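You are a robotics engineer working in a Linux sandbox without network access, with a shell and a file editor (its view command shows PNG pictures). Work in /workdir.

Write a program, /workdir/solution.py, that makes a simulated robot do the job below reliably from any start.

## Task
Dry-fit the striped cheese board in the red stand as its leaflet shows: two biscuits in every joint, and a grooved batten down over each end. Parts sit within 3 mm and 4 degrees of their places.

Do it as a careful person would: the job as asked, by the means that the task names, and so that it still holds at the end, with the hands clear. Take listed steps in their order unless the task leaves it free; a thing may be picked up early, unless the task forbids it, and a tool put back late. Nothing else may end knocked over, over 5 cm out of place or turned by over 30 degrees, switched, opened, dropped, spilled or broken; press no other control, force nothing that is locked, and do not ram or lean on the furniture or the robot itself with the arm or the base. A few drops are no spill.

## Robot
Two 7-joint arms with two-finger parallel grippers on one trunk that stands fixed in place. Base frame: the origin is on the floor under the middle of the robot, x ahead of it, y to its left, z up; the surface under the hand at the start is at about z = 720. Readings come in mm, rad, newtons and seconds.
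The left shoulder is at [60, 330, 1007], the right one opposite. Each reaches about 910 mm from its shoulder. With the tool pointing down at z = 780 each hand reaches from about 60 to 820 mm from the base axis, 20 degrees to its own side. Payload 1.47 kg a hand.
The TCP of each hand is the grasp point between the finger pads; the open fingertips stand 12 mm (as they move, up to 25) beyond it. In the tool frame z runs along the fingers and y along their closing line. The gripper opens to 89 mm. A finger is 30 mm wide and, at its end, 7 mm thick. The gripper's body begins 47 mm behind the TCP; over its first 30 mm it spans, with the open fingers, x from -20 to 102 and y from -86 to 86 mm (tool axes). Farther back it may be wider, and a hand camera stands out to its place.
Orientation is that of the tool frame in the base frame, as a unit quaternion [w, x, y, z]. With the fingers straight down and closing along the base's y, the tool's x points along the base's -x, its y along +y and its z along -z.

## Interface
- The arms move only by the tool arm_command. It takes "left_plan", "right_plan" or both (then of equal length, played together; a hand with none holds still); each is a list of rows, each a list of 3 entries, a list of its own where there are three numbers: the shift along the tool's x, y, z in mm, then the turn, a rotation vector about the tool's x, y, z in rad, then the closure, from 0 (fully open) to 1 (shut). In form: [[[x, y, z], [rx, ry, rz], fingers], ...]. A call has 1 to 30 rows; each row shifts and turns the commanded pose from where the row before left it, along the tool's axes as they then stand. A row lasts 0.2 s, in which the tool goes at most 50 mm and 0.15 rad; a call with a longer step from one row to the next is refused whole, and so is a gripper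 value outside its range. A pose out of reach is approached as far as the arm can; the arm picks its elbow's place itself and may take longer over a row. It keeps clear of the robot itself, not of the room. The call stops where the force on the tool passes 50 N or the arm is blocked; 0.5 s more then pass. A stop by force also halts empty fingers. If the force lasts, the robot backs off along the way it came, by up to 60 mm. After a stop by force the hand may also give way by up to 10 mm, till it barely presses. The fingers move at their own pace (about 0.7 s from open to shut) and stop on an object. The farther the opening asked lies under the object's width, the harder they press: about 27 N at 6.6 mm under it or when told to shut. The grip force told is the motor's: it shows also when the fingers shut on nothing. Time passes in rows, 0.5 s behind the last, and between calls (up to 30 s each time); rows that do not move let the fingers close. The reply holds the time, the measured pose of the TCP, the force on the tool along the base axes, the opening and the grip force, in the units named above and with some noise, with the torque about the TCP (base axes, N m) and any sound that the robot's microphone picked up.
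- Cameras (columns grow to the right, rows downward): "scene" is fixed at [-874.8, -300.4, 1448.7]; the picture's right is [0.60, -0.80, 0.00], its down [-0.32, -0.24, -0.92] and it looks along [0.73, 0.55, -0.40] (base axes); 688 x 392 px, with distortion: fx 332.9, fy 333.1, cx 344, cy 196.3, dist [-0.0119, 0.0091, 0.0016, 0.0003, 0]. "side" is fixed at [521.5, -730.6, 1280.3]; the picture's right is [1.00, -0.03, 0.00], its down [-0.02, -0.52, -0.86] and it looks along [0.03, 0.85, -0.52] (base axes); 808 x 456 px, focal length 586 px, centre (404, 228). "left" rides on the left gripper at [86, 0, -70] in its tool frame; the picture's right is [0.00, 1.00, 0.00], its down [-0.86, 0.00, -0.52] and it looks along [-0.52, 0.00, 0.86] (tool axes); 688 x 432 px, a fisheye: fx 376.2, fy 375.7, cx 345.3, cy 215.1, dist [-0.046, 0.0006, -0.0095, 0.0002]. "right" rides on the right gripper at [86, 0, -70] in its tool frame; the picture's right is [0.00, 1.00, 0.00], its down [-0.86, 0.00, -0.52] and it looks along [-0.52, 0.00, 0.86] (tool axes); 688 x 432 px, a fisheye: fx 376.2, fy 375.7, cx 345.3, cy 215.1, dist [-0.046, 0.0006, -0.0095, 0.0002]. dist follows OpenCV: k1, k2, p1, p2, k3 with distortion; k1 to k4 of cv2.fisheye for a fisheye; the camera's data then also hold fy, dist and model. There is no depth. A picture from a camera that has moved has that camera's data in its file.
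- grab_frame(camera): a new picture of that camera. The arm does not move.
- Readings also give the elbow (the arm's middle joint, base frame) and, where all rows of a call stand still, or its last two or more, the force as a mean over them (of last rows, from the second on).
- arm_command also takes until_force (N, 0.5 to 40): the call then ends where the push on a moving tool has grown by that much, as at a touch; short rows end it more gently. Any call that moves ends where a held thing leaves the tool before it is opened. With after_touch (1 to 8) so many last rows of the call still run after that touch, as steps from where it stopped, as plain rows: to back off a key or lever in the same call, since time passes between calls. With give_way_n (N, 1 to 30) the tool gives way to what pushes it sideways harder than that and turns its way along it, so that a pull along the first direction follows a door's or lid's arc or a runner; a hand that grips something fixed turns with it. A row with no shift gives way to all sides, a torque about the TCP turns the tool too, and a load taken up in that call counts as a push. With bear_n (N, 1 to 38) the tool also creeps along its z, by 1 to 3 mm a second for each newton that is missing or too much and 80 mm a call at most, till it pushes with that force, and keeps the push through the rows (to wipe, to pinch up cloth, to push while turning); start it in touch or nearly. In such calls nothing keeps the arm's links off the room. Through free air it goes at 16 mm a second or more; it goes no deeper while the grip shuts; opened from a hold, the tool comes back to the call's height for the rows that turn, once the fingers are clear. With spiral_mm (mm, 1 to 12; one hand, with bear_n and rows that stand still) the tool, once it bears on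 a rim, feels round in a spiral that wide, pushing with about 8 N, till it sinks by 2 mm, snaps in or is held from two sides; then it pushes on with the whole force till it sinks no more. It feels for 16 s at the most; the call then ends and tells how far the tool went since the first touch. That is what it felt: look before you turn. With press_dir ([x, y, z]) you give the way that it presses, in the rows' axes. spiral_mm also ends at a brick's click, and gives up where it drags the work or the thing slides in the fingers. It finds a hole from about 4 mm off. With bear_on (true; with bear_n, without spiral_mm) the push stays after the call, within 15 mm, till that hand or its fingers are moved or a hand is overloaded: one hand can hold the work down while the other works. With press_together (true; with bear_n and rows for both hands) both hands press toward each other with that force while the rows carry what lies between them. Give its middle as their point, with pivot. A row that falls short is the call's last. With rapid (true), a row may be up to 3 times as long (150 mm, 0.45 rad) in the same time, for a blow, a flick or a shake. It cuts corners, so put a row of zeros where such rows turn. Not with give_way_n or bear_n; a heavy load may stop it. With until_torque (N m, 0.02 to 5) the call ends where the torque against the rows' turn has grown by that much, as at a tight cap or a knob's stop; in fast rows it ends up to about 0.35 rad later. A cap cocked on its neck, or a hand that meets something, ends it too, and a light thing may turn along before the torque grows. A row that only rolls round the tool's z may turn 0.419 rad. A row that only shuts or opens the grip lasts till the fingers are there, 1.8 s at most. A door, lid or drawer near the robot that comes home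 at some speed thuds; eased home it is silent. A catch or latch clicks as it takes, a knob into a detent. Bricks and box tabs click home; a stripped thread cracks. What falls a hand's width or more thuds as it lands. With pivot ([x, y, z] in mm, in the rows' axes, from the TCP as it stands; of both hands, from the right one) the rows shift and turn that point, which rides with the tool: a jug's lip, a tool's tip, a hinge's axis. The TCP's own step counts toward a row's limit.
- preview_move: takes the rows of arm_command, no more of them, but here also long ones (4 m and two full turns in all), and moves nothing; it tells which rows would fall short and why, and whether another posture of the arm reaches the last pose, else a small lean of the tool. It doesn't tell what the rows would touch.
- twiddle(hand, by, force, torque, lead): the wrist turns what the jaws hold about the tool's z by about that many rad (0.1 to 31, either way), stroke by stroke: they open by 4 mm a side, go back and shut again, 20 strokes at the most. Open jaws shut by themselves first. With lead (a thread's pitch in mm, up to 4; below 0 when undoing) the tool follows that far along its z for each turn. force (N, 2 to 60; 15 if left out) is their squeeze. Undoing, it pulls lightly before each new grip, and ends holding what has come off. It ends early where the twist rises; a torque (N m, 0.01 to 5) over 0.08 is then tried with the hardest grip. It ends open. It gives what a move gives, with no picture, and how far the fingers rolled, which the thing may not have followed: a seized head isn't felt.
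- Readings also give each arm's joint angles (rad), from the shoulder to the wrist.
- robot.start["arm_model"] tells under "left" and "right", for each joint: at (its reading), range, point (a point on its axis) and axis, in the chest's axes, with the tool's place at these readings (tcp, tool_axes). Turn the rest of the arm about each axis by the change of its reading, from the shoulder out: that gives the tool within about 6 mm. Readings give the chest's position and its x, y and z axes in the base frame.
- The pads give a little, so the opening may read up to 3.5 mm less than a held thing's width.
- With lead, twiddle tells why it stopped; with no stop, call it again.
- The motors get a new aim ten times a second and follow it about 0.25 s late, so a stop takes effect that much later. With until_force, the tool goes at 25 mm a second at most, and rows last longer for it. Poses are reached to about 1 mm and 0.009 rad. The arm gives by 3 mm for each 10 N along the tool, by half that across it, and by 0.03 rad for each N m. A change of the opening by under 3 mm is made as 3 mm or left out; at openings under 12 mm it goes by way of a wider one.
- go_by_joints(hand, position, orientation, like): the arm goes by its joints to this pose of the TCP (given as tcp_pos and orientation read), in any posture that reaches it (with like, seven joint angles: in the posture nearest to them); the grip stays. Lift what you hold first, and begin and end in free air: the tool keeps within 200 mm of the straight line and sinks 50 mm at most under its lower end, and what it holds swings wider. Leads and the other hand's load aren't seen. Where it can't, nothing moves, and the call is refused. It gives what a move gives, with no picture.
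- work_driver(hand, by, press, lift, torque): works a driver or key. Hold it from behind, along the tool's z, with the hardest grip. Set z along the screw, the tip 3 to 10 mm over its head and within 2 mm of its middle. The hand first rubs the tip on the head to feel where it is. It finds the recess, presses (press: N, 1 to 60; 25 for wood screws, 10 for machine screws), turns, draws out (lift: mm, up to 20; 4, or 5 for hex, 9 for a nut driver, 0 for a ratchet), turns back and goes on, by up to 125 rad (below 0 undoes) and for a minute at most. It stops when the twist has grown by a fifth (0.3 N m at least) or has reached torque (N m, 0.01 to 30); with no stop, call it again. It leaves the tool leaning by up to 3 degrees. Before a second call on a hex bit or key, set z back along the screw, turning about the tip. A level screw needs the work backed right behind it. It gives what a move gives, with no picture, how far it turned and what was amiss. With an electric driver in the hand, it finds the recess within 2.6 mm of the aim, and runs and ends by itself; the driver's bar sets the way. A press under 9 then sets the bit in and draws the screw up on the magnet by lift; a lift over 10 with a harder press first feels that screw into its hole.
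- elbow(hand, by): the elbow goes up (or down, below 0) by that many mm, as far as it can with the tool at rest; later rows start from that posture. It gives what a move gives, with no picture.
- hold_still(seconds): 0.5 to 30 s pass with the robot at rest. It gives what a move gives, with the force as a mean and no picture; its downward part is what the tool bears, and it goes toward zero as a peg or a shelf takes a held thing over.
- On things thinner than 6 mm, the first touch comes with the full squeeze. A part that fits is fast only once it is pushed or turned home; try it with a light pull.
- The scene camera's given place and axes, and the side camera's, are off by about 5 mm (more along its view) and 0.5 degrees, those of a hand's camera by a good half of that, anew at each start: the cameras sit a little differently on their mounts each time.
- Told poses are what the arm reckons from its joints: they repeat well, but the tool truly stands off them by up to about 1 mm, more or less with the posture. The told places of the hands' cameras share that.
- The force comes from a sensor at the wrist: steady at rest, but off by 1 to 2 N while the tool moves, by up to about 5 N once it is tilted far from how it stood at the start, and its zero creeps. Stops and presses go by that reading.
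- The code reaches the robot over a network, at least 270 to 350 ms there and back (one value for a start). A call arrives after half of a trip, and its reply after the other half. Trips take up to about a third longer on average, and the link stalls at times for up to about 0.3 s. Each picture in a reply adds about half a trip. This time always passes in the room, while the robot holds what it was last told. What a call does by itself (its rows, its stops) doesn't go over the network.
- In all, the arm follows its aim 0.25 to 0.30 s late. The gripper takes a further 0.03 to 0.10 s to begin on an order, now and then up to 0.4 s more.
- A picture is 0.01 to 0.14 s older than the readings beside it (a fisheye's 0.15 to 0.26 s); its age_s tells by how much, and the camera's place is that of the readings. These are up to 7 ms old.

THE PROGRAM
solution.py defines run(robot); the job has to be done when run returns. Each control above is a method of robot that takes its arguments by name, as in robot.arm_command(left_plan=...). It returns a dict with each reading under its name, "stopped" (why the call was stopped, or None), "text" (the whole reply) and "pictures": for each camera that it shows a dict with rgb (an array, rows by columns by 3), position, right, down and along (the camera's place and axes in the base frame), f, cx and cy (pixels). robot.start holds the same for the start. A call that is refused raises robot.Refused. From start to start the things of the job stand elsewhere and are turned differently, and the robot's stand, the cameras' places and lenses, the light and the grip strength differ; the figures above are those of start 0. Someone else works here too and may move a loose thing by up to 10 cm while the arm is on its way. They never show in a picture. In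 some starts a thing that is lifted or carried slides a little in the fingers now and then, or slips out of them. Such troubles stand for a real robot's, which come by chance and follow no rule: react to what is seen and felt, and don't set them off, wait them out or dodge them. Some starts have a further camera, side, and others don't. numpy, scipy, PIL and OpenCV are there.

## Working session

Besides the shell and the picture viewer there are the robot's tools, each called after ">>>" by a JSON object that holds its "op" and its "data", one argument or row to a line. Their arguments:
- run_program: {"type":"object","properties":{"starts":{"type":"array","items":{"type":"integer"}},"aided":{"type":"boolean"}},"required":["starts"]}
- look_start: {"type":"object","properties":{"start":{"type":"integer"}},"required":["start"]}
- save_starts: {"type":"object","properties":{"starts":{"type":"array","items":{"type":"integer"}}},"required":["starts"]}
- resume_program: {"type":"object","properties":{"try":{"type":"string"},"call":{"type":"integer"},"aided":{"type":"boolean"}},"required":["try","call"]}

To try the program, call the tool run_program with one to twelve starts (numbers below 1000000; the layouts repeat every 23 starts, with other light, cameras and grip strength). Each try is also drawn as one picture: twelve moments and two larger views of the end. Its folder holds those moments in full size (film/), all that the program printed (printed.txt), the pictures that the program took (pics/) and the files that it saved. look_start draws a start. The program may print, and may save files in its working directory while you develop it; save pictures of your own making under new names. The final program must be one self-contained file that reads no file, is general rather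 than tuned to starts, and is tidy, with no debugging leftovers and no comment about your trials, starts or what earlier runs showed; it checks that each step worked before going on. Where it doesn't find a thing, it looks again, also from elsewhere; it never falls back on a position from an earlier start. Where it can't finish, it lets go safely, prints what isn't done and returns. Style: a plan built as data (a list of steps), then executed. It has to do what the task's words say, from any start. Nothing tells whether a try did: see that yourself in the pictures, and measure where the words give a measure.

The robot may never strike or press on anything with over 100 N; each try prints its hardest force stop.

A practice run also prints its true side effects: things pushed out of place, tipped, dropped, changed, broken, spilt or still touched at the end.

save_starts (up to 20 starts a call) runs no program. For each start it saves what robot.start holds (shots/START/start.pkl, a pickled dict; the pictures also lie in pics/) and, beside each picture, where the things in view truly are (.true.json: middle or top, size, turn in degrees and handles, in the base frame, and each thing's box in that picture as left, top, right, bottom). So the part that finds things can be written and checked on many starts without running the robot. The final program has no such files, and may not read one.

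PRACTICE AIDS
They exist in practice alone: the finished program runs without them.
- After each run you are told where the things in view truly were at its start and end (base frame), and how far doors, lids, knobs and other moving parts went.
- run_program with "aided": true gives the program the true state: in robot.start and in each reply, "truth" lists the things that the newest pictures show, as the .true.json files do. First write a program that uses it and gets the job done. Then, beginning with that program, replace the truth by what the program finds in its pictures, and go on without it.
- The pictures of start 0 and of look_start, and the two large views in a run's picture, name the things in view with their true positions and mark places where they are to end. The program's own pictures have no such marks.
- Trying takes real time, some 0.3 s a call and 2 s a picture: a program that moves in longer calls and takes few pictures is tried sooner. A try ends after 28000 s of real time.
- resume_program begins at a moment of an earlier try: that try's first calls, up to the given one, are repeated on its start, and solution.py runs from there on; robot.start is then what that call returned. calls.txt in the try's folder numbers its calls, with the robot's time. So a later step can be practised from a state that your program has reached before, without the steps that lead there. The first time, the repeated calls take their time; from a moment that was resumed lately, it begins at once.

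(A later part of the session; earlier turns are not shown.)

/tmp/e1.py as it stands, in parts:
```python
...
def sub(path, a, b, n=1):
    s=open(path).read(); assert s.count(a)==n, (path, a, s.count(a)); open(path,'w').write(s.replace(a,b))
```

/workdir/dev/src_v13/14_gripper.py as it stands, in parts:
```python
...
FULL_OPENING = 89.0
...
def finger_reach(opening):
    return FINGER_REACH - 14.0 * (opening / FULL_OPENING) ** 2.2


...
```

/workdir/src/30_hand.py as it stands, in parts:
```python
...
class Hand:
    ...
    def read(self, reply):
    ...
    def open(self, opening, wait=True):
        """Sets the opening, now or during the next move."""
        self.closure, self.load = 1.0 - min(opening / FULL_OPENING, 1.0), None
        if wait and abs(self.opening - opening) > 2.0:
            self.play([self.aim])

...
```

```bash
cd /workdir; cat src/50_job.py
```

```text
# ---------------------------------------------------------------- the job

# Where the hands look from: x, y, z and lean in degrees. The later rounds are for what the first doesn't show.
SURVEY_ROUNDS = [{"left": [(580, 400, 1020, 42), (580, 170, 1020, 42)],
                  "right": [(580, -350, 1020, 42), (580, -120, 1020, 42)]},
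                 {"left": [(690, 330, 1010, 36), (520, 60, 980, 30)],
                  "right": [(690, -250, 1040, 36), (520, -250, 980, 30)]}]
STUDY_ANGLES = [(0, 62), (30, 38), (0, 18), (-30, 38)]  # pitch and lean in degrees
SIDE_STEP = np.array([-45.0, 0.0, 0.0])  # toward the robot, to see past a held part
SEARCH = (0, 0.9, -0.9, 1.8, -1.8, 2.7, -2.7)  # across the board
FOOT_SEARCH = ((0, 0.3), (1.8, 1.2), (2.8, -0.6), (3.8, 2.2), (4.8, -1.6), (5.8, 0.3))  # toward board and robot
SEATED, RACKED = 5.5, 3.0  # a part that misses its joint, or its slot in the rack, stops twice as high
TOO_HIGH = 3.0  # as a picture from above tells it, which plays heights down
BATTEN_STAND_OFF = 2.5
FOLLOW = 0.4  # the share of its offset across the board that a stave passes on to the next
TOLERANCE = {STAVE_SHAPE: 1.6, BISCUIT_SHAPE: 2.3, BATTEN_SHAPE: 1.8}  # beyond which a part is set right
WORTH_A_LOOK, LIKE_ENOUGH = 0.45, 0.6  # likenesses of stray wood to a part
DRAG_PRESS = 1.5  # mm by which the arm is made to give, for about 5 N
ATTEMPTS = 12


def eased(hand, part):
    """The tool pose that brings the held part to this pose, tilted no more than the arm's reach asks for."""
    tools = [tilted(part, tilt) * hand.load.pose.inverse() for tilt in EASED]
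    return next((tool for tool in tools if hand.stretch(tool) <= MOST_STRETCH), min(tools, key=hand.stretch))


def beside(part):
    """A part at its place, and ever farther to either side of it."""
    return [Part(part.kind, part.pose * Pose([0, across, 0])) for across in SEARCH]


def swung_in(batten):
    """A batten at its place, and with its foot ever nearer to the board: each press on the rim of the stand's pocket
    turns it outward between the fingers."""
    fingers, near_side = UP * 30.0, -np.sign(batten.pose.R[0, 1])
    for inward, nearer in FOOT_SEARCH:
        R = turn([0, -inward / (fingers[2] + BATTEN[2] / 2), 0])
        yield Part(batten.kind, batten.pose * Pose(fingers - R @ fingers + [0.4, near_side * nearer, 0], R))


def present_hold(hand):
    """The hold that a hand has on its load."""
    grip = Grip(hand, hand.load.pose.inverse(), hand.grip_width, hand.origin.grip.depth, 0.0)
    return Hold(grip, hand.held(), 0, 0.0, 0.0)


def as_lying(load):
    """A held part turned to lie lengthwise under the tool."""
    flat = [side for side in SIDES if side.R[2, load.kind.shape.half.argmax()] == 0]
    return Part(load.kind, min(flat, key=lambda side: (side * load.pose.inverse()).R[2, 2]), True, True)


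def looking_at(hand, R, point, distance):
    """The tool pose of this orientation from which the camera looks straight at a point."""
    camera = Pose(R=R) * hand.mount
    return Pose(point - camera.to_base([0, 0, distance]), R)


class Job:
    def __init__(self, robot):
        self.hands = [Hand(robot, side) for side in ("left", "right")]
        self.steps = leaflet_steps()
        self.stand, self.rack, self.holder = None, None, None
        self.slots = []  # of the rack, as boxes
        self.bare = np.zeros((len(PlanView.X), len(PlanView.Y)), bool)
        self.loose = []
        self.fitted = {}  # for each step done, its part as seen, in the stand's axes
        self.put_in = {}  # for each step whose part has gone in, the hold by which it did
        self.doubts = []  # the places at which a part could not be taken
        self.study_turns = itertools.cycle((0.0, 0.3, -0.3))  # so that a second study of a part gives new pictures
        self.active = None

    # The scene

    def board(self, without=None):
        """The parts that have been put in."""
        return [self.fitted.get(step, step.part).carried(self.stand) for step in self.put_in if step is not without]

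    def open_steps(self):
        return [step for step in self.steps if step not in self.fitted]

    def fixtures(self):
        return [box for box in (self.stand and STAND_SHAPE.box(self.stand), self.rack, self.holder) if box]

    def obstacles(self, without=None):
        """Everything on the bench but a loose part or that of a step."""
        return self.fixtures() + [part.box for part in self.loose + self.board(without) if part is not without]

    def wooden(self, without=None):
        """The wooden things whose places are known."""
        return [part.box for part in self.loose + self.board() if part is not without]

    def stray_wood(self, views, without=None):
        hollows = [Box(self.stand.raised((STAND[2] - POCKET[2]) / 2), POCKET / 2), *self.slots]
        wooden = self.wooden(without) + [self.holder] * bool(self.holder)
        return StrayWood(views, wooden, self.obstacles(without), hollows)

    def use(self, hand):
        """Makes room for this hand."""
        self.active = hand
        for other in self.hands:
            if other is not hand and other.miss(other.rest) > 20.0:
                other.retire(self.obstacles() + hand.boxes())

    def get_ready(self):
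        for hand in self.hands:
            hand.retire(self.obstacles())

    def overview(self, hand, stations):
        """Views of the bench from above. The first ones also show where the camera sits on the hand."""
        self.use(hand)
        hand.open(FULL_OPENING)
        shots = []
        for *point, lean in stations:
            hand.travel(Pose(point, orientation(0, 0, math.radians(lean))), self.obstacles())
            shots.append((hand.picture(), hand.tool))
        if hand.mount is NOMINAL_MOUNT:
            mount, share = calibrate_mount([picture for picture, _ in shots])
            if share < 0.5:
                raise Mishap(f"the {hand.side} camera does not show the fingers clearly")
            hand.mount = mount
            hand.bench = PlanView(hand.view(*shots[-1])).bench
        return [hand.view(*shot).behind([part.box for part in self.board()]) for shot in shots]

    def missing(self):
        """The kinds of the parts that are neither fitted nor known on the bench, largest first."""
        kinds = Counter(step.part.kind for step in self.open_steps()) - Counter(part.kind for part in self.loose)
        return sorted(kinds.elements(), key=lambda kind: -kind.shape.half.prod())

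    def survey(self):
        """Finds the stand and the parts that are not in it yet. If any is missing, it looks again from elsewhere, and
        then for parts that have fallen."""
        views, found = [], []
        for stations in SURVEY_ROUNDS:
            for hand in sorted(self.hands, key=lambda hand: hand is not self.active):
                views += self.overview(hand, stations[hand.side])
            survey = Survey(views)
            self.bare |= survey.bare
            self.stand, self.rack = self.stand or survey.stand(), self.rack or survey.rack()
            if self.stand and self.rack:
                self.loose = found
                parts = survey.parts(self.missing(), self.rack, self.slots, self.holder, self.wooden())
                found += [part for part in parts if self.doubts_about(part) < 2]
                if not self.missing():
                    break
        if not (self.stand and self.rack):
            raise Mishap("the stand or the biscuit rack is not to be seen")
        self.holder = self.holder or holder_of([part for part in self.loose if part.kind is GROOVED_BATTEN])
        self.slots = self.slots or [part.box.grown(1.0) for part in self.loose if part.kind is OVAL_BISCUIT]
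        maybe_in = [step.part.kind for step in self.open_steps() if step in self.put_in]
        for kind in self.missing():
            pose, likeness = self.stray_wood(views).find(kind.shape, self.bench_area())
            if likeness > (LIKE_ENOUGH if kind in maybe_in else WORTH_A_LOOK):
                self.loose.append(Part(kind, pose, free=True, fallen=True))
        for part in self.loose:
            self.bare |= (part.free and not part.fallen) & (part.box.distance(PlanView.grid(part.pose.p[2])) < 30)

    def bench_area(self):
        """Where on the plan a part may lie."""
        area = cv2.morphologyEx(self.bare.astype(np.uint8), cv2.MORPH_CLOSE, np.ones((41, 41), np.uint8)) > 0
        fixtures = np.any([box.distance(PlanView.grid(box.pose.p[2])) < 30 for box in self.fixtures()], axis=0)
        return (area | fixtures) & (PlanView.X < FARTHEST_X)[:, None]

    def take_bearings(self, hand):
        """Looks closely at the stand, whose height is known, to learn how far the hand's readings are off in height."""
        self.use(hand)
        hand.open(STAVE[1], wait=False)
        R = orientation(-hand.mirror * math.pi / 2, 0, math.radians(38))
        view = hand.look_from(looking_at(hand, R, self.stand.p, 250.0), self.obstacles())
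        pose, share = locate([view.behind([part.box for part in self.loose])], STAND_SHAPE, self.stand,
                             [8, 6, 5, 0, 0, 0.015], [3, 3, 3, 0.004, 0.004, 0.008], BENCH_Z + STAND[2] - 6.0)
        if share < 0.5:
            raise Mishap("the stand is not to be seen clearly")
        hand.allow_for(pose.p[2] - self.stand.p[2])
        self.stand = squared(pose, self.stand.p[2])

    def recover(self):
        """After a mishap: empties the hand, draws it back and finds all parts anew."""
        self.clear_hand()
        self.survey()

    def clear_hand(self):
        hand = self.active
        if hand and hand.load:
            self.put_back(hand)
        elif hand:
            hand.open(hand.opening + 2 * FINGER_ROOM if hand.closure == 1.0 and hand.opening > 1.0 else hand.opening)
            hand.play([hand.within_reach(hand.aim.raised(70.0))], 20.0)

    def lay_down(self):
        """Lowers whatever a hand still holds till it touches, and lets it go."""
        for hand in self.hands:
            if hand.load:
                hand.feel(hand.within_reach(hand.aim.raised(BENCH_Z - hand.aim.p[2])), 3.0, 8.0)
                self.let_go(hand, LIFT)

    # Taking a part

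    @contextlib.contextmanager
    def doubting(self, part):
        """Notes the place if a part can't be taken there."""
        try:
            yield
        except Mishap:
            self.doubts.append(part.pose.p)
            raise

    def doubts_about(self, part):
        return sum(part.box.distance(point) < 5.0 for point in self.doubts)

    def sight(self, view, part):
        """Where a resting part is in a close picture."""
        if part.kind is GROOVED_BATTEN:
            return locate_standing_batten([view], part.pose.p, 6.0)
        shift = (min(25.0, part.kind.shape.half[0] / 3), 7.0, 7.0)
        return locate_resting([view], part.kind.shape, part.pose, shift, 0.08, part.floor)

    def look_before_taking(self, transfer):
        """Looks at the part from above its grip, and tells whether it is near enough to where it was thought to be."""
        hold, hand, part = transfer.take, transfer.take.grip.hand, transfer.take.part
        self.use(hand)
        hand.open(hold.opening, wait=False)
        top = part.pose.p + UP * (part.box.corners()[:, 2].max() - part.pose.p[2])
        distance = 205.0 if part.kind.shape is STAVE_SHAPE else 165.0
        view = hand.look_from(looking_at(hand, hold.tool().R, top, distance), self.obstacles(),
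                              [hold.tool(LIFT), hold.tool()], transfer.put.tool())
        pose, share = self.sight(view, part)
        if share < 0.45 or is_shifted_lengthwise(view, part.kind.shape, pose):
            raise Mishap(f"the {part.kind.name} is not where it was seen")
        turned, part.pose = np.linalg.norm(turn_between(part.pose.R, pose.R)), squared(pose, part.pose.p[2])
        return turned < 0.15 and hold.stretch() < MOST_STRETCH + 2.0

    def is_still_there(self, hold, strict):
        """Goes over the part and makes sure that nobody has moved it meanwhile."""
        hand, part = hold.grip.hand, hold.part
        hand.travel(hold.tool(hold.grip.depth + HOVER), self.obstacles())
        view, shape = hand.view(), part.kind.shape
        pose, share = locate_resting([view], shape, part.pose, 5.0, 0.04, part.floor, whole=strict)
        seen = share > 0.42 and not is_shifted_lengthwise(view, shape, pose) if strict else share > 0.3
        return seen and np.linalg.norm((pose.p - part.pose.p)[:2]) < 4.0

    def take(self, hold):
        """Grips the part from above it and lifts it."""
        hand, part = hold.grip.hand, hold.part
        with self.doubting(part):
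            self.grasp(hold)
        self.loose.remove(part)
        hand.origin = hold
        hand.play([hand.aim.shifted(way_up(part, hand.aim) * hold.lift)], 12.0)

    def grasp(self, hold):
        hand, part = hold.grip.hand, hold.part
        thin = part.kind is OVAL_BISCUIT and hold.grip.depth < 1.0  # the fingertips then go down till they touch
        if hand.feel(hold.tool(-4.0 * thin), 4.0 if thin else 5.0) and not (thin and hand.miss(hold.tool(-3.0)) < 6.0):
            raise Mishap(f"the {hand.side} hand met something on its way down to the {part.kind.name}")
        hand.shut(Part(part.kind, tilted(part, hold.tilt)), hold.grip.width)

    def fetch(self, part, plan):
        """Plans a transfer of a part, looks at the part, plans again if need be, and takes it."""
        with self.doubting(part):
            for looks in range(4):
                transfer = plan()
                if transfer is None:
                    return None
                if self.look_before_taking(transfer) and self.is_still_there(transfer.take, strict=looks < 2):
                    break
            else:
                raise Mishap(f"the looks at the {part.kind.name} disagree")
        self.take(transfer.take)
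        return transfer

    def let_go(self, hand, depth):
        hand.open(hand.grip_width + 2 * FINGER_ROOM)
        hand.play([hand.aim.raised(depth + 12.0)], 20.0)

    # Setting a part aside

    def obstacles_at(self, step, without):
        """What will be in the way when it is this step's turn."""
        earlier = self.steps[:self.steps.index(step)]
        due = {other.part.kind for other in earlier} - {other.part.kind for other in self.steps[len(earlier):]}
        return (self.fixtures() + [other.part.carried(self.stand).box.grown([0, 6, 0]) for other in earlier]
                + [part.box for part in self.loose if part is not without and part.kind not in due])

    def plan_aside(self, takes, part, step):
        obstacles, place = self.obstacles(part), step.part.carried(self.stand)
        spots = Room(self.bare, obstacles).spots(Part(part.kind, part.pose))
        return plan_setting_aside(takes, place, spots, self.hands, obstacles, self.obstacles_at(step, part))

    def set_aside(self, part, step):
        """Stands a part on the bench where it can be taken up for its step."""
< truncated lines 293-394 >
...se
                if transfer := plan_fitting(self.hands, part, place, wider):
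                    self.pick_up(transfer.take, transfer.put.tool())
                    return transfer.put
            takes = best_grips(taking_holds(rescue_grips(self.hands, part), part), wider, 8)
            if handover := plan_handover(takes, place, self.hands, self.obstacles()):
                self.pick_up(handover.take, handover.offering)
                return self.pass_on(handover.take.grip.hand, place)
            room = Room(self.bare, obstacles)
            if transfer := plan_laying_out(takes, room.spots(part), obstacles):
                self.pick_up(transfer.take, transfer.put.tool())
                part = self.set_down(transfer.put)
            elif slide := plan_drag(self.hands, part, room, obstacles):
                self.drag(*slide)
            else:
                break
        raise Mishap(f"no hand can pick the fallen {part.kind.name} up")

    def see_offered(self, giver, handover):
        """The other hand looks twice at the part in this one. Tells whether it is about where it was assumed to be."""
        grip = handover.grip
        taker, part, shape = grip.hand, giver.held(), giver.load.kind.outline
        taker.open(grip.width + 2 * FINGER_ROOM, wait=False)
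        tool, views = part.pose * grip.tool, []
        for R in (turn(0.5 * unit(np.cross(giver.tool.R[:, 2], tool.R[:, 2]))) @ tool.R, tool.R):
            looking = looking_at(taker, R, tool.p, 150.0 + 0.5 * shape.half.max())
            view = taker.look_from(looking, self.obstacles() + giver.boxes(), [tool], handover.put.tool())
            views.append(view.behind([box.carried(giver.tool) for box in finger_boxes(giver.opening)]))
        pose = right_way_round(views, Part(part.kind, locate_offered(views, shape, part.pose)))
        giver.load.pose = giver.tool.inverse() * pose
        return np.linalg.norm(turn_between(pose.R, part.pose.R)) < 0.25 and np.linalg.norm(pose.p - part.pose.p) < 12.0

    def take_over(self, giver, handover):
        """The other hand grips the part that this one offers. Whichever is left without it draws back."""
        grip, tool = handover.put.grip, giver.held().pose * handover.grip.tool
        taker, part = grip.hand, Part(giver.load.kind, tool * grip.tool.inverse())
        taker.travel(backed_off(tool), self.obstacles() + giver.boxes(), [tool])
        try:
            if taker.feel(tool, 5.0):
                raise Mishap(f"the {taker.side} hand met something on its way to the {part.kind.name}")
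            taker.shut(part, grip.width)
            taker.origin = replace(giver.origin, grip=grip)
        finally:
            empty, self.active = (giver, taker) if taker.load else (taker, giver)
            empty.open((giver.grip_width if taker.load else grip.width) + 2 * FINGER_ROOM)
            empty.play([backed_off(empty.aim)], 12.0)
        self.use(taker)

    def pass_on(self, giver, place):
        """Passes the held part to the other hand. Returns the hold by which that one can fit it."""
        for _ in range(3):
            self.use(giver)
            handover = plan_handover([present_hold(giver)], place, self.hands, self.obstacles())
            if handover is None:
                break
            giver.travel(handover.offering, self.obstacles())
            if self.see_offered(giver, handover):
                self.take_over(giver, handover)
                return handover.put
        raise Mishap(f"the {place.kind.name} could not be passed from hand to hand")

    # Fitting a part

    def stand_in(self, view):
        """The stand's pose as this picture shows it."""
        view = view.behind([part.box for part in self.board()])
        pose, share = locate_resting([view], STAND_RIM, self.stand, (7.0, 4.0, 0.0), 0.015, BENCH_Z - 5.0, whole=False)
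        return squared(pose, self.stand.p[2]) if share > 0.4 else self.stand

    def seat_in(self, view, step):
        """The stand's axes as the joint for this step has them in this picture. A biscuit goes by the stave under it;
        other parts do so in part, to keep the board from wandering off the stand's middle."""
        staves = [part.pose for part in self.fitted.values() if part.kind.shape is STAVE_SHAPE]
        if not staves:
            return self.stand_in(view)
        top, expected = staves[-1], self.stand * staves[-1]
        pose, share = best_fit(locate_top([view], STAVE_SHAPE, expected, (14.0, across, 5.0), twist, whole=False)
                               for across, twist in ((1.5, 0.012), (5.0, 0.025)))  # a joint may outshine the top
        if share < 0.4:
            raise Mishap("the board is not to be seen clearly")
        follow = 1.0 if step.part.kind is OVAL_BISCUIT else FOLLOW
        return squared(pose, expected.p[2]) * top.inverse() * Pose.level([0, follow * top.p[1], 0], follow * top.yaw)

    def take_aim(self, hold, step):
        """Looks at the held part and the board together. Returns the part at its place, as seen, and how far the board
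        overhangs that place: along the board, a batten goes by the stand."""
        hand, kind, pose = hold.grip.hand, hold.part.kind, hold.part.pose
        vantage = SIDE_STEP + UP * (kind.travel + 14.0)
        if kind is OVAL_BISCUIT:
            back = -hold.tool().R[:, 2] @ self.stand.R[:, 0]
            vantage = UP * 55.0 + self.stand.R[:, 0] * (math.copysign(SLOT_OFFSET, back) - step.part.pose.p[0])
        way_in = [eased(hand, Part(kind, pose.raised(height))) for height in np.linspace(kind.travel + 4.0, 0, 3)]
        view = hand.look_from(pose.shifted(vantage) * hand.load.pose.inverse(), self.obstacles(), way_in)
        expected = hand.held().pose
        seen, share = locate_held(view, kind.shape, expected)
        if share > 0.4:
            hand.load.pose = between_pads(hand.tool.inverse() * seen)
        if share <= 0.4 or (kind is GROOVED_BATTEN and np.linalg.norm(seen.p - expected.p) > 4.0):
            raise Mishap(f"the {kind.name} has slid in the fingers")
        view, in_stand = view.behind([hand.held().box.grown(1.5)]), self.stand.inverse() * pose
        goal = self.seat_in(view, step) * in_stand
        overhang = goal.to_local(self.stand_in(view).to_base(in_stand.p))[0] if kind is GROOVED_BATTEN else 0.0
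        return Part(kind, goal * Pose([overhang, 0, 0])), overhang

    def lower(self, hand, goal, start, end, force):
        """Lowers the held part, feeling its way, between two heights over a pose. Returns the height it got to."""
        hand.settle(eased(hand, Part(goal.kind, goal.pose.raised(start))), UP * 10.0)
        hand.feel(eased(hand, Part(goal.kind, goal.pose.raised(end))), force, 2.0 if start - end < 30 else 5.0)
        return hand.held().pose.p[2] - goal.pose.p[2]

    def search(self, hand, places, start, seated=SEATED):
        """Lowers the held part onto one place after the other, till it gets down, or much farther than before."""
        for place in places:
            height = self.lower(hand, place, start, -6.0, place.kind.push)
            if height < seated:
                return True
            start, seated = min(start, height + 5.0), max(seated, height - 6.5)
        return False

    def seat(self, hand, goal, overhang):
        """Puts the held part into its joint. A batten slides down a little off the board and closes up at the foot."""
        kind, start = goal.kind, goal.kind.travel + 4.0
        if kind is not GROOVED_BATTEN:
            return self.search(hand, beside(goal), start)
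        foot, stand_off = POCKET[2] + 4.0, max(BATTEN_STAND_OFF, overhang + 1.0)
        for place in beside(goal):
            height = self.lower(hand, Part(kind, place.pose * Pose([-stand_off, 0, 0])), start, foot, kind.push)
            if height < foot + 3.0:
                return self.search(hand, swung_in(goal), foot)
            stand_off += 0.5 if height > kind.travel - STAVE[2] / 2 else 2.5  # farther down, a stave juts out
            start = height + 5.0
        return False

    def see_fitted(self, step, aside):
        """Looks at a part that has been put in. Returns its pose and its place as seen, or None."""
        hold = self.put_in[step]
        hand, kind, meant = hold.grip.hand, hold.part.kind, hold.part
        top = meant.pose.raised(kind.shape.half[2]).p
        tool = looking_at(hand, hold.tool().R, top, 215.0 if kind.shape is STAVE_SHAPE else 170.0)
        view = hand.look_from(tool.shifted(SIDE_STEP * aside), self.obstacles())
        axes = self.seat_in(view.behind([meant.box]), step) if kind is OVAL_BISCUIT else self.stand_in(view)
        place = axes * self.stand.inverse() * meant.pose
        if kind is OVAL_BISCUIT:
            leeway = [3, 0.4, 0.7, 0.02, 0.02, 0.004]
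            pose, share = locate([view], kind.shape, place, [4, 0.6, 0, 0, 0, 0], leeway, place.p[2] - 1.0)
        else:
            pose, share = locate_in_stand(view, kind.shape, place)
        return (squared(pose, pose.p[2]), place) if share > (0.4 if kind is OVAL_BISCUIT else 0.6) else None

    def check(self, step):
        """Makes sure that a part sits in its place, and sets it right where two looks show that it doesn't."""
        hold, kind = self.put_in[step], step.part.kind
        self.use(hold.grip.hand)
        hold.grip.hand.open(hold.grip.width + 2 * FINGER_ROOM, wait=False)
        for tries_left in (2, 1, 0):
            looks = []
            for aside in (2.0, 1.0, 1.5) if kind is OVAL_BISCUIT else (0.0, 1.0, 0.5):
                look = self.see_fitted(step, aside) if len(looks) < 2 else None
                if look:
                    seen, place = look
                    offset, twist = (seen.p - place.p) @ self.stand.R, turn_between(place.R, seen.R)
                    if abs(offset[0]) < (TOLERANCE[kind.shape] if tries_left else 3.0) and offset[2] < TOO_HIGH:
                        pose = Pose(step.part.pose.p + offset * [1, 1, 0], turn(twist) @ step.part.pose.R)
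                        self.fitted[step] = Part(kind, pose)
                        return
                    looks.append((Part(kind, squared(seen, place.p[2])), offset))
            if looks and all(offset[2] > TOO_HIGH for _, offset in looks):
                self.take_again(step, Part(kind, place.raised(POCKET[2])))
                del self.put_in[step]
                raise Mishap(f"the {kind.name} stands too high")
            if not looks or not tries_left:
                break
            self.set_right(step, *looks[0])
        raise Mishap(f"the {kind.name} is not seen in its place")

    def take_again(self, step, part):
        """Grips a part in the board as it was held when it went in."""
        hold = replace(self.put_in[step], part=part)
        hold.grip.hand.travel(hold.tool(hold.grip.depth + HOVER), self.obstacles(step))
        self.grasp(hold)
        return hold.grip

    def set_right(self, step, part, offset):
        """Moves a part back along the board by most of its offset, without lifting it out of its joint."""
        grip = self.take_again(step, part)
        hand = grip.hand
        goal = hand.tool.shifted(-0.75 * offset[0] * self.stand.R[:, 0])
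        hand.play([hand.aim.raised(5.0)])
        hand.settle(goal.raised(2.0), UP * 5.0)
        hand.feel(goal.raised(-6.0), part.kind.push, 2.0)
        self.let_go(hand, grip.depth)

    def fetch_for(self, step):
        """Gets a part for this step into a hand that can fit it."""
        kind, place = step.part.kind, step.part.carried(self.stand)
        parts = [part for part in self.loose if part.kind is kind]
        parts.sort(key=lambda part: part.pose.p[0] * (1 if kind is GROOVED_BATTEN else -1))
        if not parts:
            raise Mishap(f"no {kind.name} is to be seen")
        for part in parts:
            if part.fallen:
                return self.retrieve(part, place)
        transfer = None
        for part in parts:
            transfer = transfer or self.fetch(part, lambda: plan_fitting(self.hands, part, place, self.obstacles(part)))
        if transfer is None:
            part = self.set_aside(parts[0], step)
            transfer = part and self.fetch(part, lambda: plan_fitting(self.hands, part, place, self.obstacles(part)))
        if transfer is None:
            raise Mishap(f"no hand can fit the {kind.name}")
        return transfer.put

    def insert(self, step):
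        """Fetches a part for this step and puts it in. A batten that has met something needs a new grip."""
        if step.part.kind.shape is STAVE_SHAPE:
            self.bring_out_staves()
        hold = self.fetch_for(step)
        hand, kind = hold.grip.hand, step.part.kind
        for _ in range(1 if kind is GROOVED_BATTEN else 2):
            goal, overhang = self.take_aim(hold, step)
            self.put_in[step] = hold  # should it slip out now, it may well drop into its place
            if self.seat(hand, goal, overhang):
                return self.let_go(hand, hold.grip.depth)
            del self.put_in[step]
            hand.play([eased(hand, Part(kind, goal.pose.raised(kind.travel + 10.0)))], 12.0)
        raise Mishap(f"the {kind.name} does not go in")

    def fit(self, step):
        """Does a step and checks it. A part that went in counts as fallen out again if none is missing on the bench."""
        if step.part.kind not in self.missing():
            self.put_in.pop(step, None)
        if step not in self.put_in:
            self.insert(step)
        self.check(step)

    def look_over(self):
        """Makes sure that neither batten has pushed the other out of its place."""
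        for step in sorted(self.steps[-2:], key=lambda step: step in self.fitted):
            self.fitted.pop(step, None)
            self.fit(step)


def run(robot):
    job = Job(robot)
    plan = [("bring the hands to the bench", job.get_ready),
            ("find the parts", job.survey),
            *[(f"take the {hand.side} hand's bearings", functools.partial(job.take_bearings, hand))
              for hand in job.hands[::-1]],
            *[(f"fit {step.name}", functools.partial(job.fit, step)) for step in job.steps],
            ("look the battens over", job.look_over),
            ("take the hands away", job.get_ready)]
    troubles = Mishap, robot.Refused, ValueError, ZeroDivisionError  # the last two where a picture shows too little
    for done, (name, action) in enumerate(plan):
        for attempt in range(ATTEMPTS):
            try:
                if attempt:
                    job.recover()
                action()
                break
            except troubles as trouble:
                print(f"{name}: {trouble}")
        else:
            for last_action in (job.clear_hand, job.lay_down, job.get_ready):
                with contextlib.suppress(*troubles):
                    last_action()
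            print("Not done: " + "; ".join(name for name, _ in plan[done:]))
            return
    print("The board is dry-fitted.")
```

```bash
cd /workdir; python3 - <<'E'
exec(open('/tmp/e1.py').read())
sub('src/14_gripper.py',"(opening / FULL_OPENING) ** 2.2","abs(opening / FULL_OPENING) ** 2.2")
E
dev/build.sh; grep -n "finger_reach\|def hull" -A0 src/*.py; grep -n "def hull" -A14 src/30_hand.py; cat src/12_edges.py
```

```text
src/14_gripper.py:12:def finger_reach(opening):
--
src/14_gripper.py:18:    tip, x, y = finger_reach(opening), FINGER_WIDTH / 2, opening / 2
--
src/30_hand.py:101:    def hull(self):
--
src/40_plan.py:116:            from_corner = Pose([np.sign(lean) * (FINGER_WIDTH / 2 - inset), 0, beyond - finger_reach(width)])
101:    def hull(self):
102-        """The gripper as it travels. Nothing may get between empty fingers, which may still be opening."""
103-        widest = max(self.opening, (1.0 - self.closure) * FULL_OPENING)
104-        return Hull(self.opening if self.load else np.arange(widest, -1.0, -44.0), self.load)
105-
106-    def boxes(self):
107-        """The gripper and its load as obstacles for the other hand."""
108-        load = [self.load.box] if self.load else []
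109-        return [box.carried(self.tool) for box in BODY + finger_boxes(self.opening) + load]
110-
111-    # Moves
112-
113-    def play(self, poses, step=ROW_SHIFT, **options):
114-        """Takes the tool through the poses. A pose given twice makes it stand still for a row."""
115-        rows = []
# ---------------------------------------------------------------- fitting shapes to the edges in pictures

EDGE_NOISE = 0.25  # pixels


def facing(pieces, eye):
    """Edge pieces (middle, half span, outward direction) with that direction made square to the line of sight."""
    normal = np.cross(pieces[:, 1], pieces[:, 0] - eye)
    normal /= np.linalg.norm(normal, axis=1, keepdims=True)
    normal *= np.where(np.sum(normal * pieces[:, 2], axis=1) < 0, -1.0, 1.0)[:, None]
    return np.stack([pieces[:, 0], pieces[:, 1], normal], axis=1)


def cut_edge(start, end, count, *directions):
    """An edge as short pieces: rows of middle, half span and the directions given."""
    ends = np.linspace(start, end, count + 1)
    return [[(a + b) / 2, (b - a) / 2, *directions] for a, b in zip(ends, ends[1:])]


class Shape:
    """A prism: its section runs anticlockwise in the first two of the axes named, and piece tells how long the
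    pieces of its edges are along each of its own axes."""

    def __init__(self, size, section, axes, piece):
        self.half = np.array(size, float) / 2
        rise = UP * self.half[axes[2]]
        corners = np.array([[*point, 0.0] for point in section])
        sides = np.roll(corners, -1, axis=0) - corners
        sides /= np.linalg.norm(sides, axis=1, keepdims=True)
        normals = np.cross(sides, UP)
        sharp = np.sum(sides * np.roll(sides, 1, axis=0), axis=1) < 0.8
        pieces = []
        for i, (corner, side, normal) in enumerate(zip(corners, sides, normals)):
            j = (i + 1) % len(corners)
            start, end = corner + side * sharp[i], corners[j] - side * sharp[j]
            for way in (1, -1):
                count = math.ceil(np.linalg.norm(end - start) / piece[axes[np.abs(side).argmax()]])
                pieces += cut_edge(start + way * rise, end + way * rise, count, normal, way * UP)
            if sharp[i] and np.cross(sides[i - 1], side)[2] > 0:
                count = math.ceil(2 * rise[2] / piece[axes[2]])
                pieces += cut_edge(corner - rise + UP, corner + rise - UP, count, normal, normals[i - 1])
        self.pieces = np.array(pieces)[..., np.argsort(axes)]

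    def box(self, pose):
        return Box(pose, self.half)

    def only(self, wanted):
        """The shape with just those edge pieces whose middles pass a test."""
        shape = copy.copy(self)
        shape.pieces = self.pieces[wanted(*self.pieces[:, 0].T)]
        return shape

    def marked(self, pieces):
        """The shape with further edge pieces."""
        shape = copy.copy(self)
        shape.pieces = np.concatenate([self.pieces, pieces])
        return shape

    def edges(self, view, pose, floor):
        """The pieces that border a face turned to the camera and lie above the floor."""
        eye = pose.to_local(view.camera.p)
        middle, span, first, second = self.pieces.transpose(1, 0, 2)
        sight = (eye - middle) / np.linalg.norm(eye - middle, axis=1, keepdims=True)
        shown = np.maximum(np.sum(first * sight, axis=1), np.sum(second * sight, axis=1)) > 0.2
        shown &= pose.to_base(middle)[:, 2] > floor
        return facing(np.stack([middle, span, first + second], axis=1)[shown], eye)


def both_ends(half_section):
    return [*half_section, *[(-u, -v) for u, v in half_section]]


def stave_section():
    (x, y), (tip, tongue) = STAVE[:2] / 2, (STAVE[0] / 2 + TONGUE[0], TONGUE[1] / 2)
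    return both_ends([(x, -y), (x, -tongue), (tip, -tongue), (tip, tongue), (x, tongue), (x, y)])


def slot_ends():
    """The edge pieces at the ends of a stave's slots, above and below."""
    pieces, across = [], np.array([0, SLOT[1] / 2, 0])
    for slot, end, face in itertools.product((-1, 1), (-1, 1), (UP, -UP)):
        middle = face * STAVE[2] / 2 + [slot * SLOT_OFFSET + end * SLOT[0] / 2, 0, 0]
        pieces += cut_edge(middle - across, middle + across, 2, face, face)
    return pieces


def stand_feet():
    """The edge pieces at the foot of the stand's ends, in sight even from nearly straight above."""
    pieces, across = [], np.array([0, STAND[1] / 2 - 1.0, 0])
    for end in (-1, 1):
        middle = STAND * [end / 2, 0, -0.5]
        pieces += cut_edge(middle - across, middle + across, 8, [end, 0, 0.12], -UP)
    return pieces


def biscuit_section():
    x, z = BISCUIT[[0, 2]] / 2
    radius = (x * x + z * z) / (2 * z)
    angles = np.linspace(1, -1, 9)[:-1] * math.asin(x / radius)
    return both_ends([(radius * math.sin(a), radius * math.cos(a) + z - radius) for a in angles])


def batten_section():
    (x, y), lip, floor, groove = BATTEN[:2] / 2, BATTEN[0] / 2 - LIP_CHAMFER, BATTEN[0] / 2 - GROOVE[0], GROOVE[1] / 2
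    return [(lip, y), (-x, y), (-x, -y), (lip, -y), (lip, -groove), (floor, -groove), (floor, groove), (lip, groove)]


STAND_SHAPE = Shape(STAND, both_ends([STAND[:2] * (0.5, -0.5), STAND[:2] / 2]), (0, 1, 2), (20.0, 9.0, 20.0))
STAND_RIM = STAND_SHAPE.only(lambda x, y, z: z > STAND[2] / 2 - 1).marked(stand_feet())
STAVE_SHAPE = Shape(STAVE + [2 * TONGUE[0], 0, 0], stave_section(), (0, 1, 2), (12.0, 2.5, 12.0))
SLOTTED_STAVE = STAVE_SHAPE.marked(slot_ends())
BISCUIT_SHAPE = Shape(BISCUIT, biscuit_section(), (0, 2, 1), (10.0, 4.0, 10.0))
BATTEN_SHAPE = Shape(BATTEN, batten_section(), (0, 1, 2), (4.5, 4.5, 12.0))
BATTEN_OUTLINE = Shape(BATTEN, both_ends([BATTEN[:2] * (0.5, -0.5), BATTEN[:2] / 2]), (0, 1, 2), (4.5, 4.5, 12.0))
BATTEN_END = BATTEN_SHAPE.only(lambda x, y, z: z > BATTEN[2] / 2 - 1)
BATTEN_RIM = BATTEN_END.only(lambda x, y, z: (x < 1 - BATTEN[0] / 2) | (abs(y) > BATTEN[1] / 2 - 1))  # the sharp edges


class Profiles:
    """Colour contrast across each edge piece, as a function of the offset from it."""

    STEP = 0.15

    def __init__(self, view, pose, pieces, reach, brighter_outside=False):
        self.view, self.pieces = view, pieces
        self.middle = pose.to_base(pieces[:, 0])
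        span, self.normal = pieces[:, 1] @ pose.R.T, pieces[:, 2] @ pose.R.T
        margin = 8
        count = int(reach / self.STEP) + margin
        offsets = np.arange(-count, count + 1) * self.STEP
        along = np.linspace(-0.92, 0.92, 13)
        points = (self.middle[:, None, None] + along[:, None, None] * span[:, None, None]
                  + offsets[:, None] * self.normal[:, None, None])
        colours, seen = view.sample(points)
        slope = gaussian_filter1d(colours.mean(1), 2.5, axis=1, order=1) / self.STEP
        contrast = np.maximum(slope.sum(2), 0) / 1.7 if brighter_outside else np.linalg.norm(slope, axis=2)
        self.seen = minimum_filter1d(seen.all(1), 9, axis=1)[:, margin:-margin]
        self.contrast = contrast[:, margin:-margin] * self.seen
        self.offsets = offsets[margin:-margin]

    def support(self, shifts):
        """How well the pieces lie on edges when they are offset by each row of shifts."""
        value = np.log1p(self.contrast / 6.0)
        index = np.clip(np.round((shifts - self.offsets[0]) / self.STEP).astype(int), 0, len(self.offsets) - 1)
        return value[np.arange(len(value)), index].sum(-1)

    def peaks(self, least=3.0):
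        """The pieces that show an edge, and the pixel at which each shows it."""
        c = self.contrast
        is_peak = np.zeros(c.shape, bool)
        is_peak[:, 1:-1] = ((c[:, 1:-1] >= c[:, :-2]) & (c[:, 1:-1] > c[:, 2:])
                            & self.seen[:, :-2] & self.seen[:, 2:])
        weighted = c * is_peak * np.exp(-(self.offsets / self.offsets[-1]) ** 2)
        rows = np.flatnonzero(weighted.max(1) > least)
        best = weighted[rows].argmax(1)
        before, top, after = (c[rows, best + k] for k in (-1, 0, 1))
        offset = self.offsets[best] + self.STEP * 0.5 * (before - after) / (before - 2 * top + after - 1e-9)
        return self.pieces[rows], self.view.project(self.middle[rows] + offset[:, None] * self.normal[rows])

    def in_sight(self):
        return self.pieces[self.seen[:, len(self.offsets) // 2]]


def edge_gaps(view, camera, pose, pieces, pixels):
    """Distance in pixels by which found edges lie outside the projected pieces."""
    middle = pieces[:, 0]
    a, b, c = view.project(pose.to_base([middle, middle + 0.05 * pieces[:, 1], middle + 0.2 * pieces[:, 2]]), camera)
    across = (b - a)[:, ::-1] * [1, -1]
    across /= np.linalg.norm(across, axis=1, keepdims=True) + 1e-12
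    across *= np.sign(np.sum(across * (c - a), axis=1))[:, None]
    return np.sum(across * (pixels - a), axis=1)


def solve(gaps, leeway):
    """Robust least squares: the parameters, each held near zero by its leeway, that close the gaps."""
    leeway = np.asarray(leeway, float)

    def residuals(x):
        gap = gaps(x * leeway) / EDGE_NOISE
        return np.concatenate([np.sign(gap) * 2.0 * np.sqrt(np.log1p(gap * gap / 4.0) + 1e-12), x])

    plain = least_squares(lambda x: np.concatenate([gaps(x * leeway) / EDGE_NOISE, x]),
                          np.zeros(len(leeway)), loss="soft_l1", f_scale=2.0, max_nfev=25).x
    return least_squares(residuals, plain, max_nfev=25).x * leeway


def best_step(sights, pose, slack, size):
    """Coarse search, within the slack, for the shift and turn with most edge support."""
    counts = np.minimum(np.ceil(slack / np.repeat([0.6, 0.6 / size], 3)), [45, 20, 20, 20, 20, 20]).astype(int)
    steps = np.stack(np.meshgrid(*[np.linspace(-s, s, 2 * n + 1) for s, n in zip(slack, counts)]), -1).reshape(-1, 6)
    score = -0.3 * np.sum((steps / np.maximum(slack, 1e-9)) ** 2, axis=1)
    for view, pieces in sights:
        effect = np.hstack([pieces[:, 2], np.cross(pieces[:, 0], pieces[:, 2])])
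        score += Profiles(view, pose, pieces, (np.abs(effect) @ slack).max() + 1.0).support(steps @ effect.T)
    return steps[score.argmax()]


def locate(views, shape, guess, slack, leeway, floor=BENCH_Z + 2, whole=True):
    """Moves a guessed pose onto the edges seen.

    Slack is how far to search and leeway how far the guess is trusted, as shifts and turns in its own axes.
    Returns the pose and the share of the edges in sight that were found, lengthwise or crosswise, whichever is less.
    Unless the whole pose is asked for, the ends may be out of sight.
    """
    def sights(pose):
        pairs = [(view, shape.edges(view, pose, floor)) for view in views]
        return [(view, pieces) for view, pieces in pairs if len(pieces)]

    slack = np.array(slack, float)
    step = best_step(sights(guess), guess, slack, shape.half.max())
    for reach in (1.5, 1.2, 0.9):
        pose, searched = guess.nudged(step), step * (slack > 0)
        profiles = [Profiles(view, pose, pieces, reach) for view, pieces in sights(pose)]
        found = [(profile.view, *profile.peaks()) for profile in profiles]
        if not found:
            return guess, 0.0

        def gaps(x):
            moved = guess.nudged(searched + x[:6])
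            return np.concatenate([edge_gaps(view, view.camera, moved, pieces, pixels) - x[6]
                                   for view, pieces, pixels in found])

        change = solve(gaps, [*leeway, 0.2])
        step = searched + change[:6]
    matched = np.concatenate([pieces for _, pieces, _ in found])[np.abs(gaps(change)) < 1.2]
    in_sight = np.concatenate([profile.in_sight() for profile in profiles])
    found, sought = (np.bincount(np.abs(pieces[:, 1, 0]) > 1e-6, minlength=2) for pieces in (matched, in_sight))
    crosswise, lengthwise = found / np.maximum(sought, 1)
    if not whole and (crosswise < 0.4 or sought[0] < 2):
        return guess.nudged(step * [0, 1, 1, 1, 1, 1]), lengthwise * (sought[1] > 5)
    return guess.nudged(step), min(crosswise, lengthwise)


def best_fit(fits):
    return max(fits, key=lambda fit: fit[1])


def edge_strength(views, shape, pose, floor=BENCH_Z + 2):
    """How sharply the pictures show the edges of a thing at this pose."""
    sights = [(view, shape.edges(view, pose, floor)) for view in views]
    profiles = [Profiles(view, pose, pieces, 0.45) for view, pieces in sights if len(pieces)]
    return sum(np.log1p(profile.contrast.max(1) / 6.0).sum() for profile in profiles)


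def locate_resting(views, shape, guess, shift, twist, floor=BENCH_Z + 2, whole=True):
    """Locates a thing that rests at a known height and may only be shifted, and twisted about the vertical."""
    upright = np.abs(guess.R[2]) > 0.7
    slack = [*np.where(upright, 0.0, shift), *np.where(upright, twist, 0.0)]
    leeway = [*np.where(upright, 1.0, 2.0), *np.where(upright, max(twist, 0.004) / 2, 0.002)]
    return locate(views, shape, guess, slack, leeway, floor, whole)


def locate_top(views, shape, guess, shift, twist, whole=True):
    """Locates a resting thing by the edges of its top alone."""
    return locate_resting(views, shape, guess, shift, twist, shape.box(guess).corners()[:, 2].max() - 6.0, whole)


def is_shifted_lengthwise(view, shape, pose):
    """Whether a stave only seems to be at this pose: its sides are, but neither end stands out as they do."""
    if shape is not STAVE_SHAPE:
        return False
    pieces = shape.edges(view, pose, pose.p[2] + STAVE[2] / 2 - 6.0)
    profiles = Profiles(view, pose, pieces, 0.6)
    contrast, seen, along = profiles.contrast.max(1), profiles.seen.any(1), pieces[:, 0, 0] / (STAVE[0] / 2)
    sides, *ends = (np.median(contrast[seen & wanted]) if np.sum(seen & wanted) > 2 else 0.0
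                    for wanted in (abs(along) < 0.99, np.isclose(along, 1), np.isclose(along, -1)))
    return max(ends) < 0.4 * (sides + 1.0)


def locate_in_stand(view, shape, place):
    """Locates a stave or batten that may be well off its place along the board."""
    fits = [locate_top([view], shape, place * Pose([along, 0, 0]), (8.0, 4.0, 4.0), 0.03) for along in (0, -14, 14)]
    marks = SLOTTED_STAVE if shape is STAVE_SHAPE else shape
    return max(fits, key=lambda fit: edge_strength([view], marks, fit[0], place.p[2] + shape.half[2] - 6.0))


def locate_held(view, shape, expected):
    """Locates a gripped thing, which can only have slid in the plane of the finger pads. The camera sees just the tip
    of a biscuit and the upper end of a batten."""
    if shape is BISCUIT_SHAPE:
        pose, share = locate([view], shape, expected, [8, 0, 0, 0, 0, 0], [4, 0.5, 0.3, 0.003, 0.003, 0.005])
        return pose if share > 0.4 else expected, 1.0
    if shape is BATTEN_SHAPE:
        views, guesses = [view.uncovered()], [expected.raised(-drop) for drop in range(0, 50, 8)]
        poses = [locate(views, BATTEN_END, guess, [8, 0, 4, 0, 0, 0], [4, 0.5, 4, 0.002, 0.002, 0.01])[0]
                 for guess in guesses]
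        pose = max(poses, key=lambda pose: edge_strength(views, BATTEN_END, pose))
        return locate(views, BATTEN_RIM, pose, np.zeros(6), [1, 0.5, 1, 0.002, 0.002, 0.01])
    leeway = [5, 0.5, 3, 0.003, 0.003, 0.005]
    fits = [locate([view], shape, expected.raised(-drop), [along, 0.6, up, 0, 0, 0], leeway, whole=along < 10)
            for drop, along, up in ((0, 10, 9), (0, 2, 9), (0, 1, 1.5), (6, 1, 1.5))]
    # An edge in the background may pass for the stave's end, but not for the ends of its slots.
    pose = max((pose for pose, _ in fits), key=lambda pose: edge_strength([view], SLOTTED_STAVE, pose))
    slid = abs(expected.to_local(pose.p)[0]) > 1.5 or expected.p[2] - pose.p[2] > 2.5
    return pose if slid else expected, best_fit(fits)[1]


def rolled_fits(views, shape, guess, degrees, across, along):
    """The poses of a thing that may lie anyhow, located once for each of these rolls about its length."""
    length = shape.half == shape.half.max()
    for roll in np.radians(degrees):
        pose = guess * Pose(R=turn(length * roll))
        pose = locate(views, shape, pose, [*~length * across, *length * 0.2], [1, 1, 1, 0.05, 0.05, 0.05], 0.0)[0]
        slack = [*length * along, *~length * 3.0 / shape.half.max()]
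        yield locate(views, shape, pose, slack, [2, 2, 2, 0.1, 0.1, 0.1], 0.0)[0]


def mean_edge_strength(views, shape, pose):
    return edge_strength(views, shape, pose, 0.0) / sum(len(shape.edges(view, pose, 0.0)) for view in views)


def locate_offered(views, shape, expected):
    """Locates a thing in the other hand. A biscuit that is held by its tips may have rolled, a long part slid."""
    rolls, shares = ((0, 20, -20, 40, -40), (0,)) if shape is BISCUIT_SHAPE else ((0,), (0, 0.35, -0.35, 0.7, -0.7))
    guesses = [expected * Pose(share * shape.half * (shape.half > 50)) for share in shares]
    poses = [pose for guess in guesses for pose in rolled_fits(views, shape, guess, rolls, 6.0, shape.half.max() / 5)]
    return max([expected, *poses], key=lambda pose: mean_edge_strength(views, shape, pose))
```

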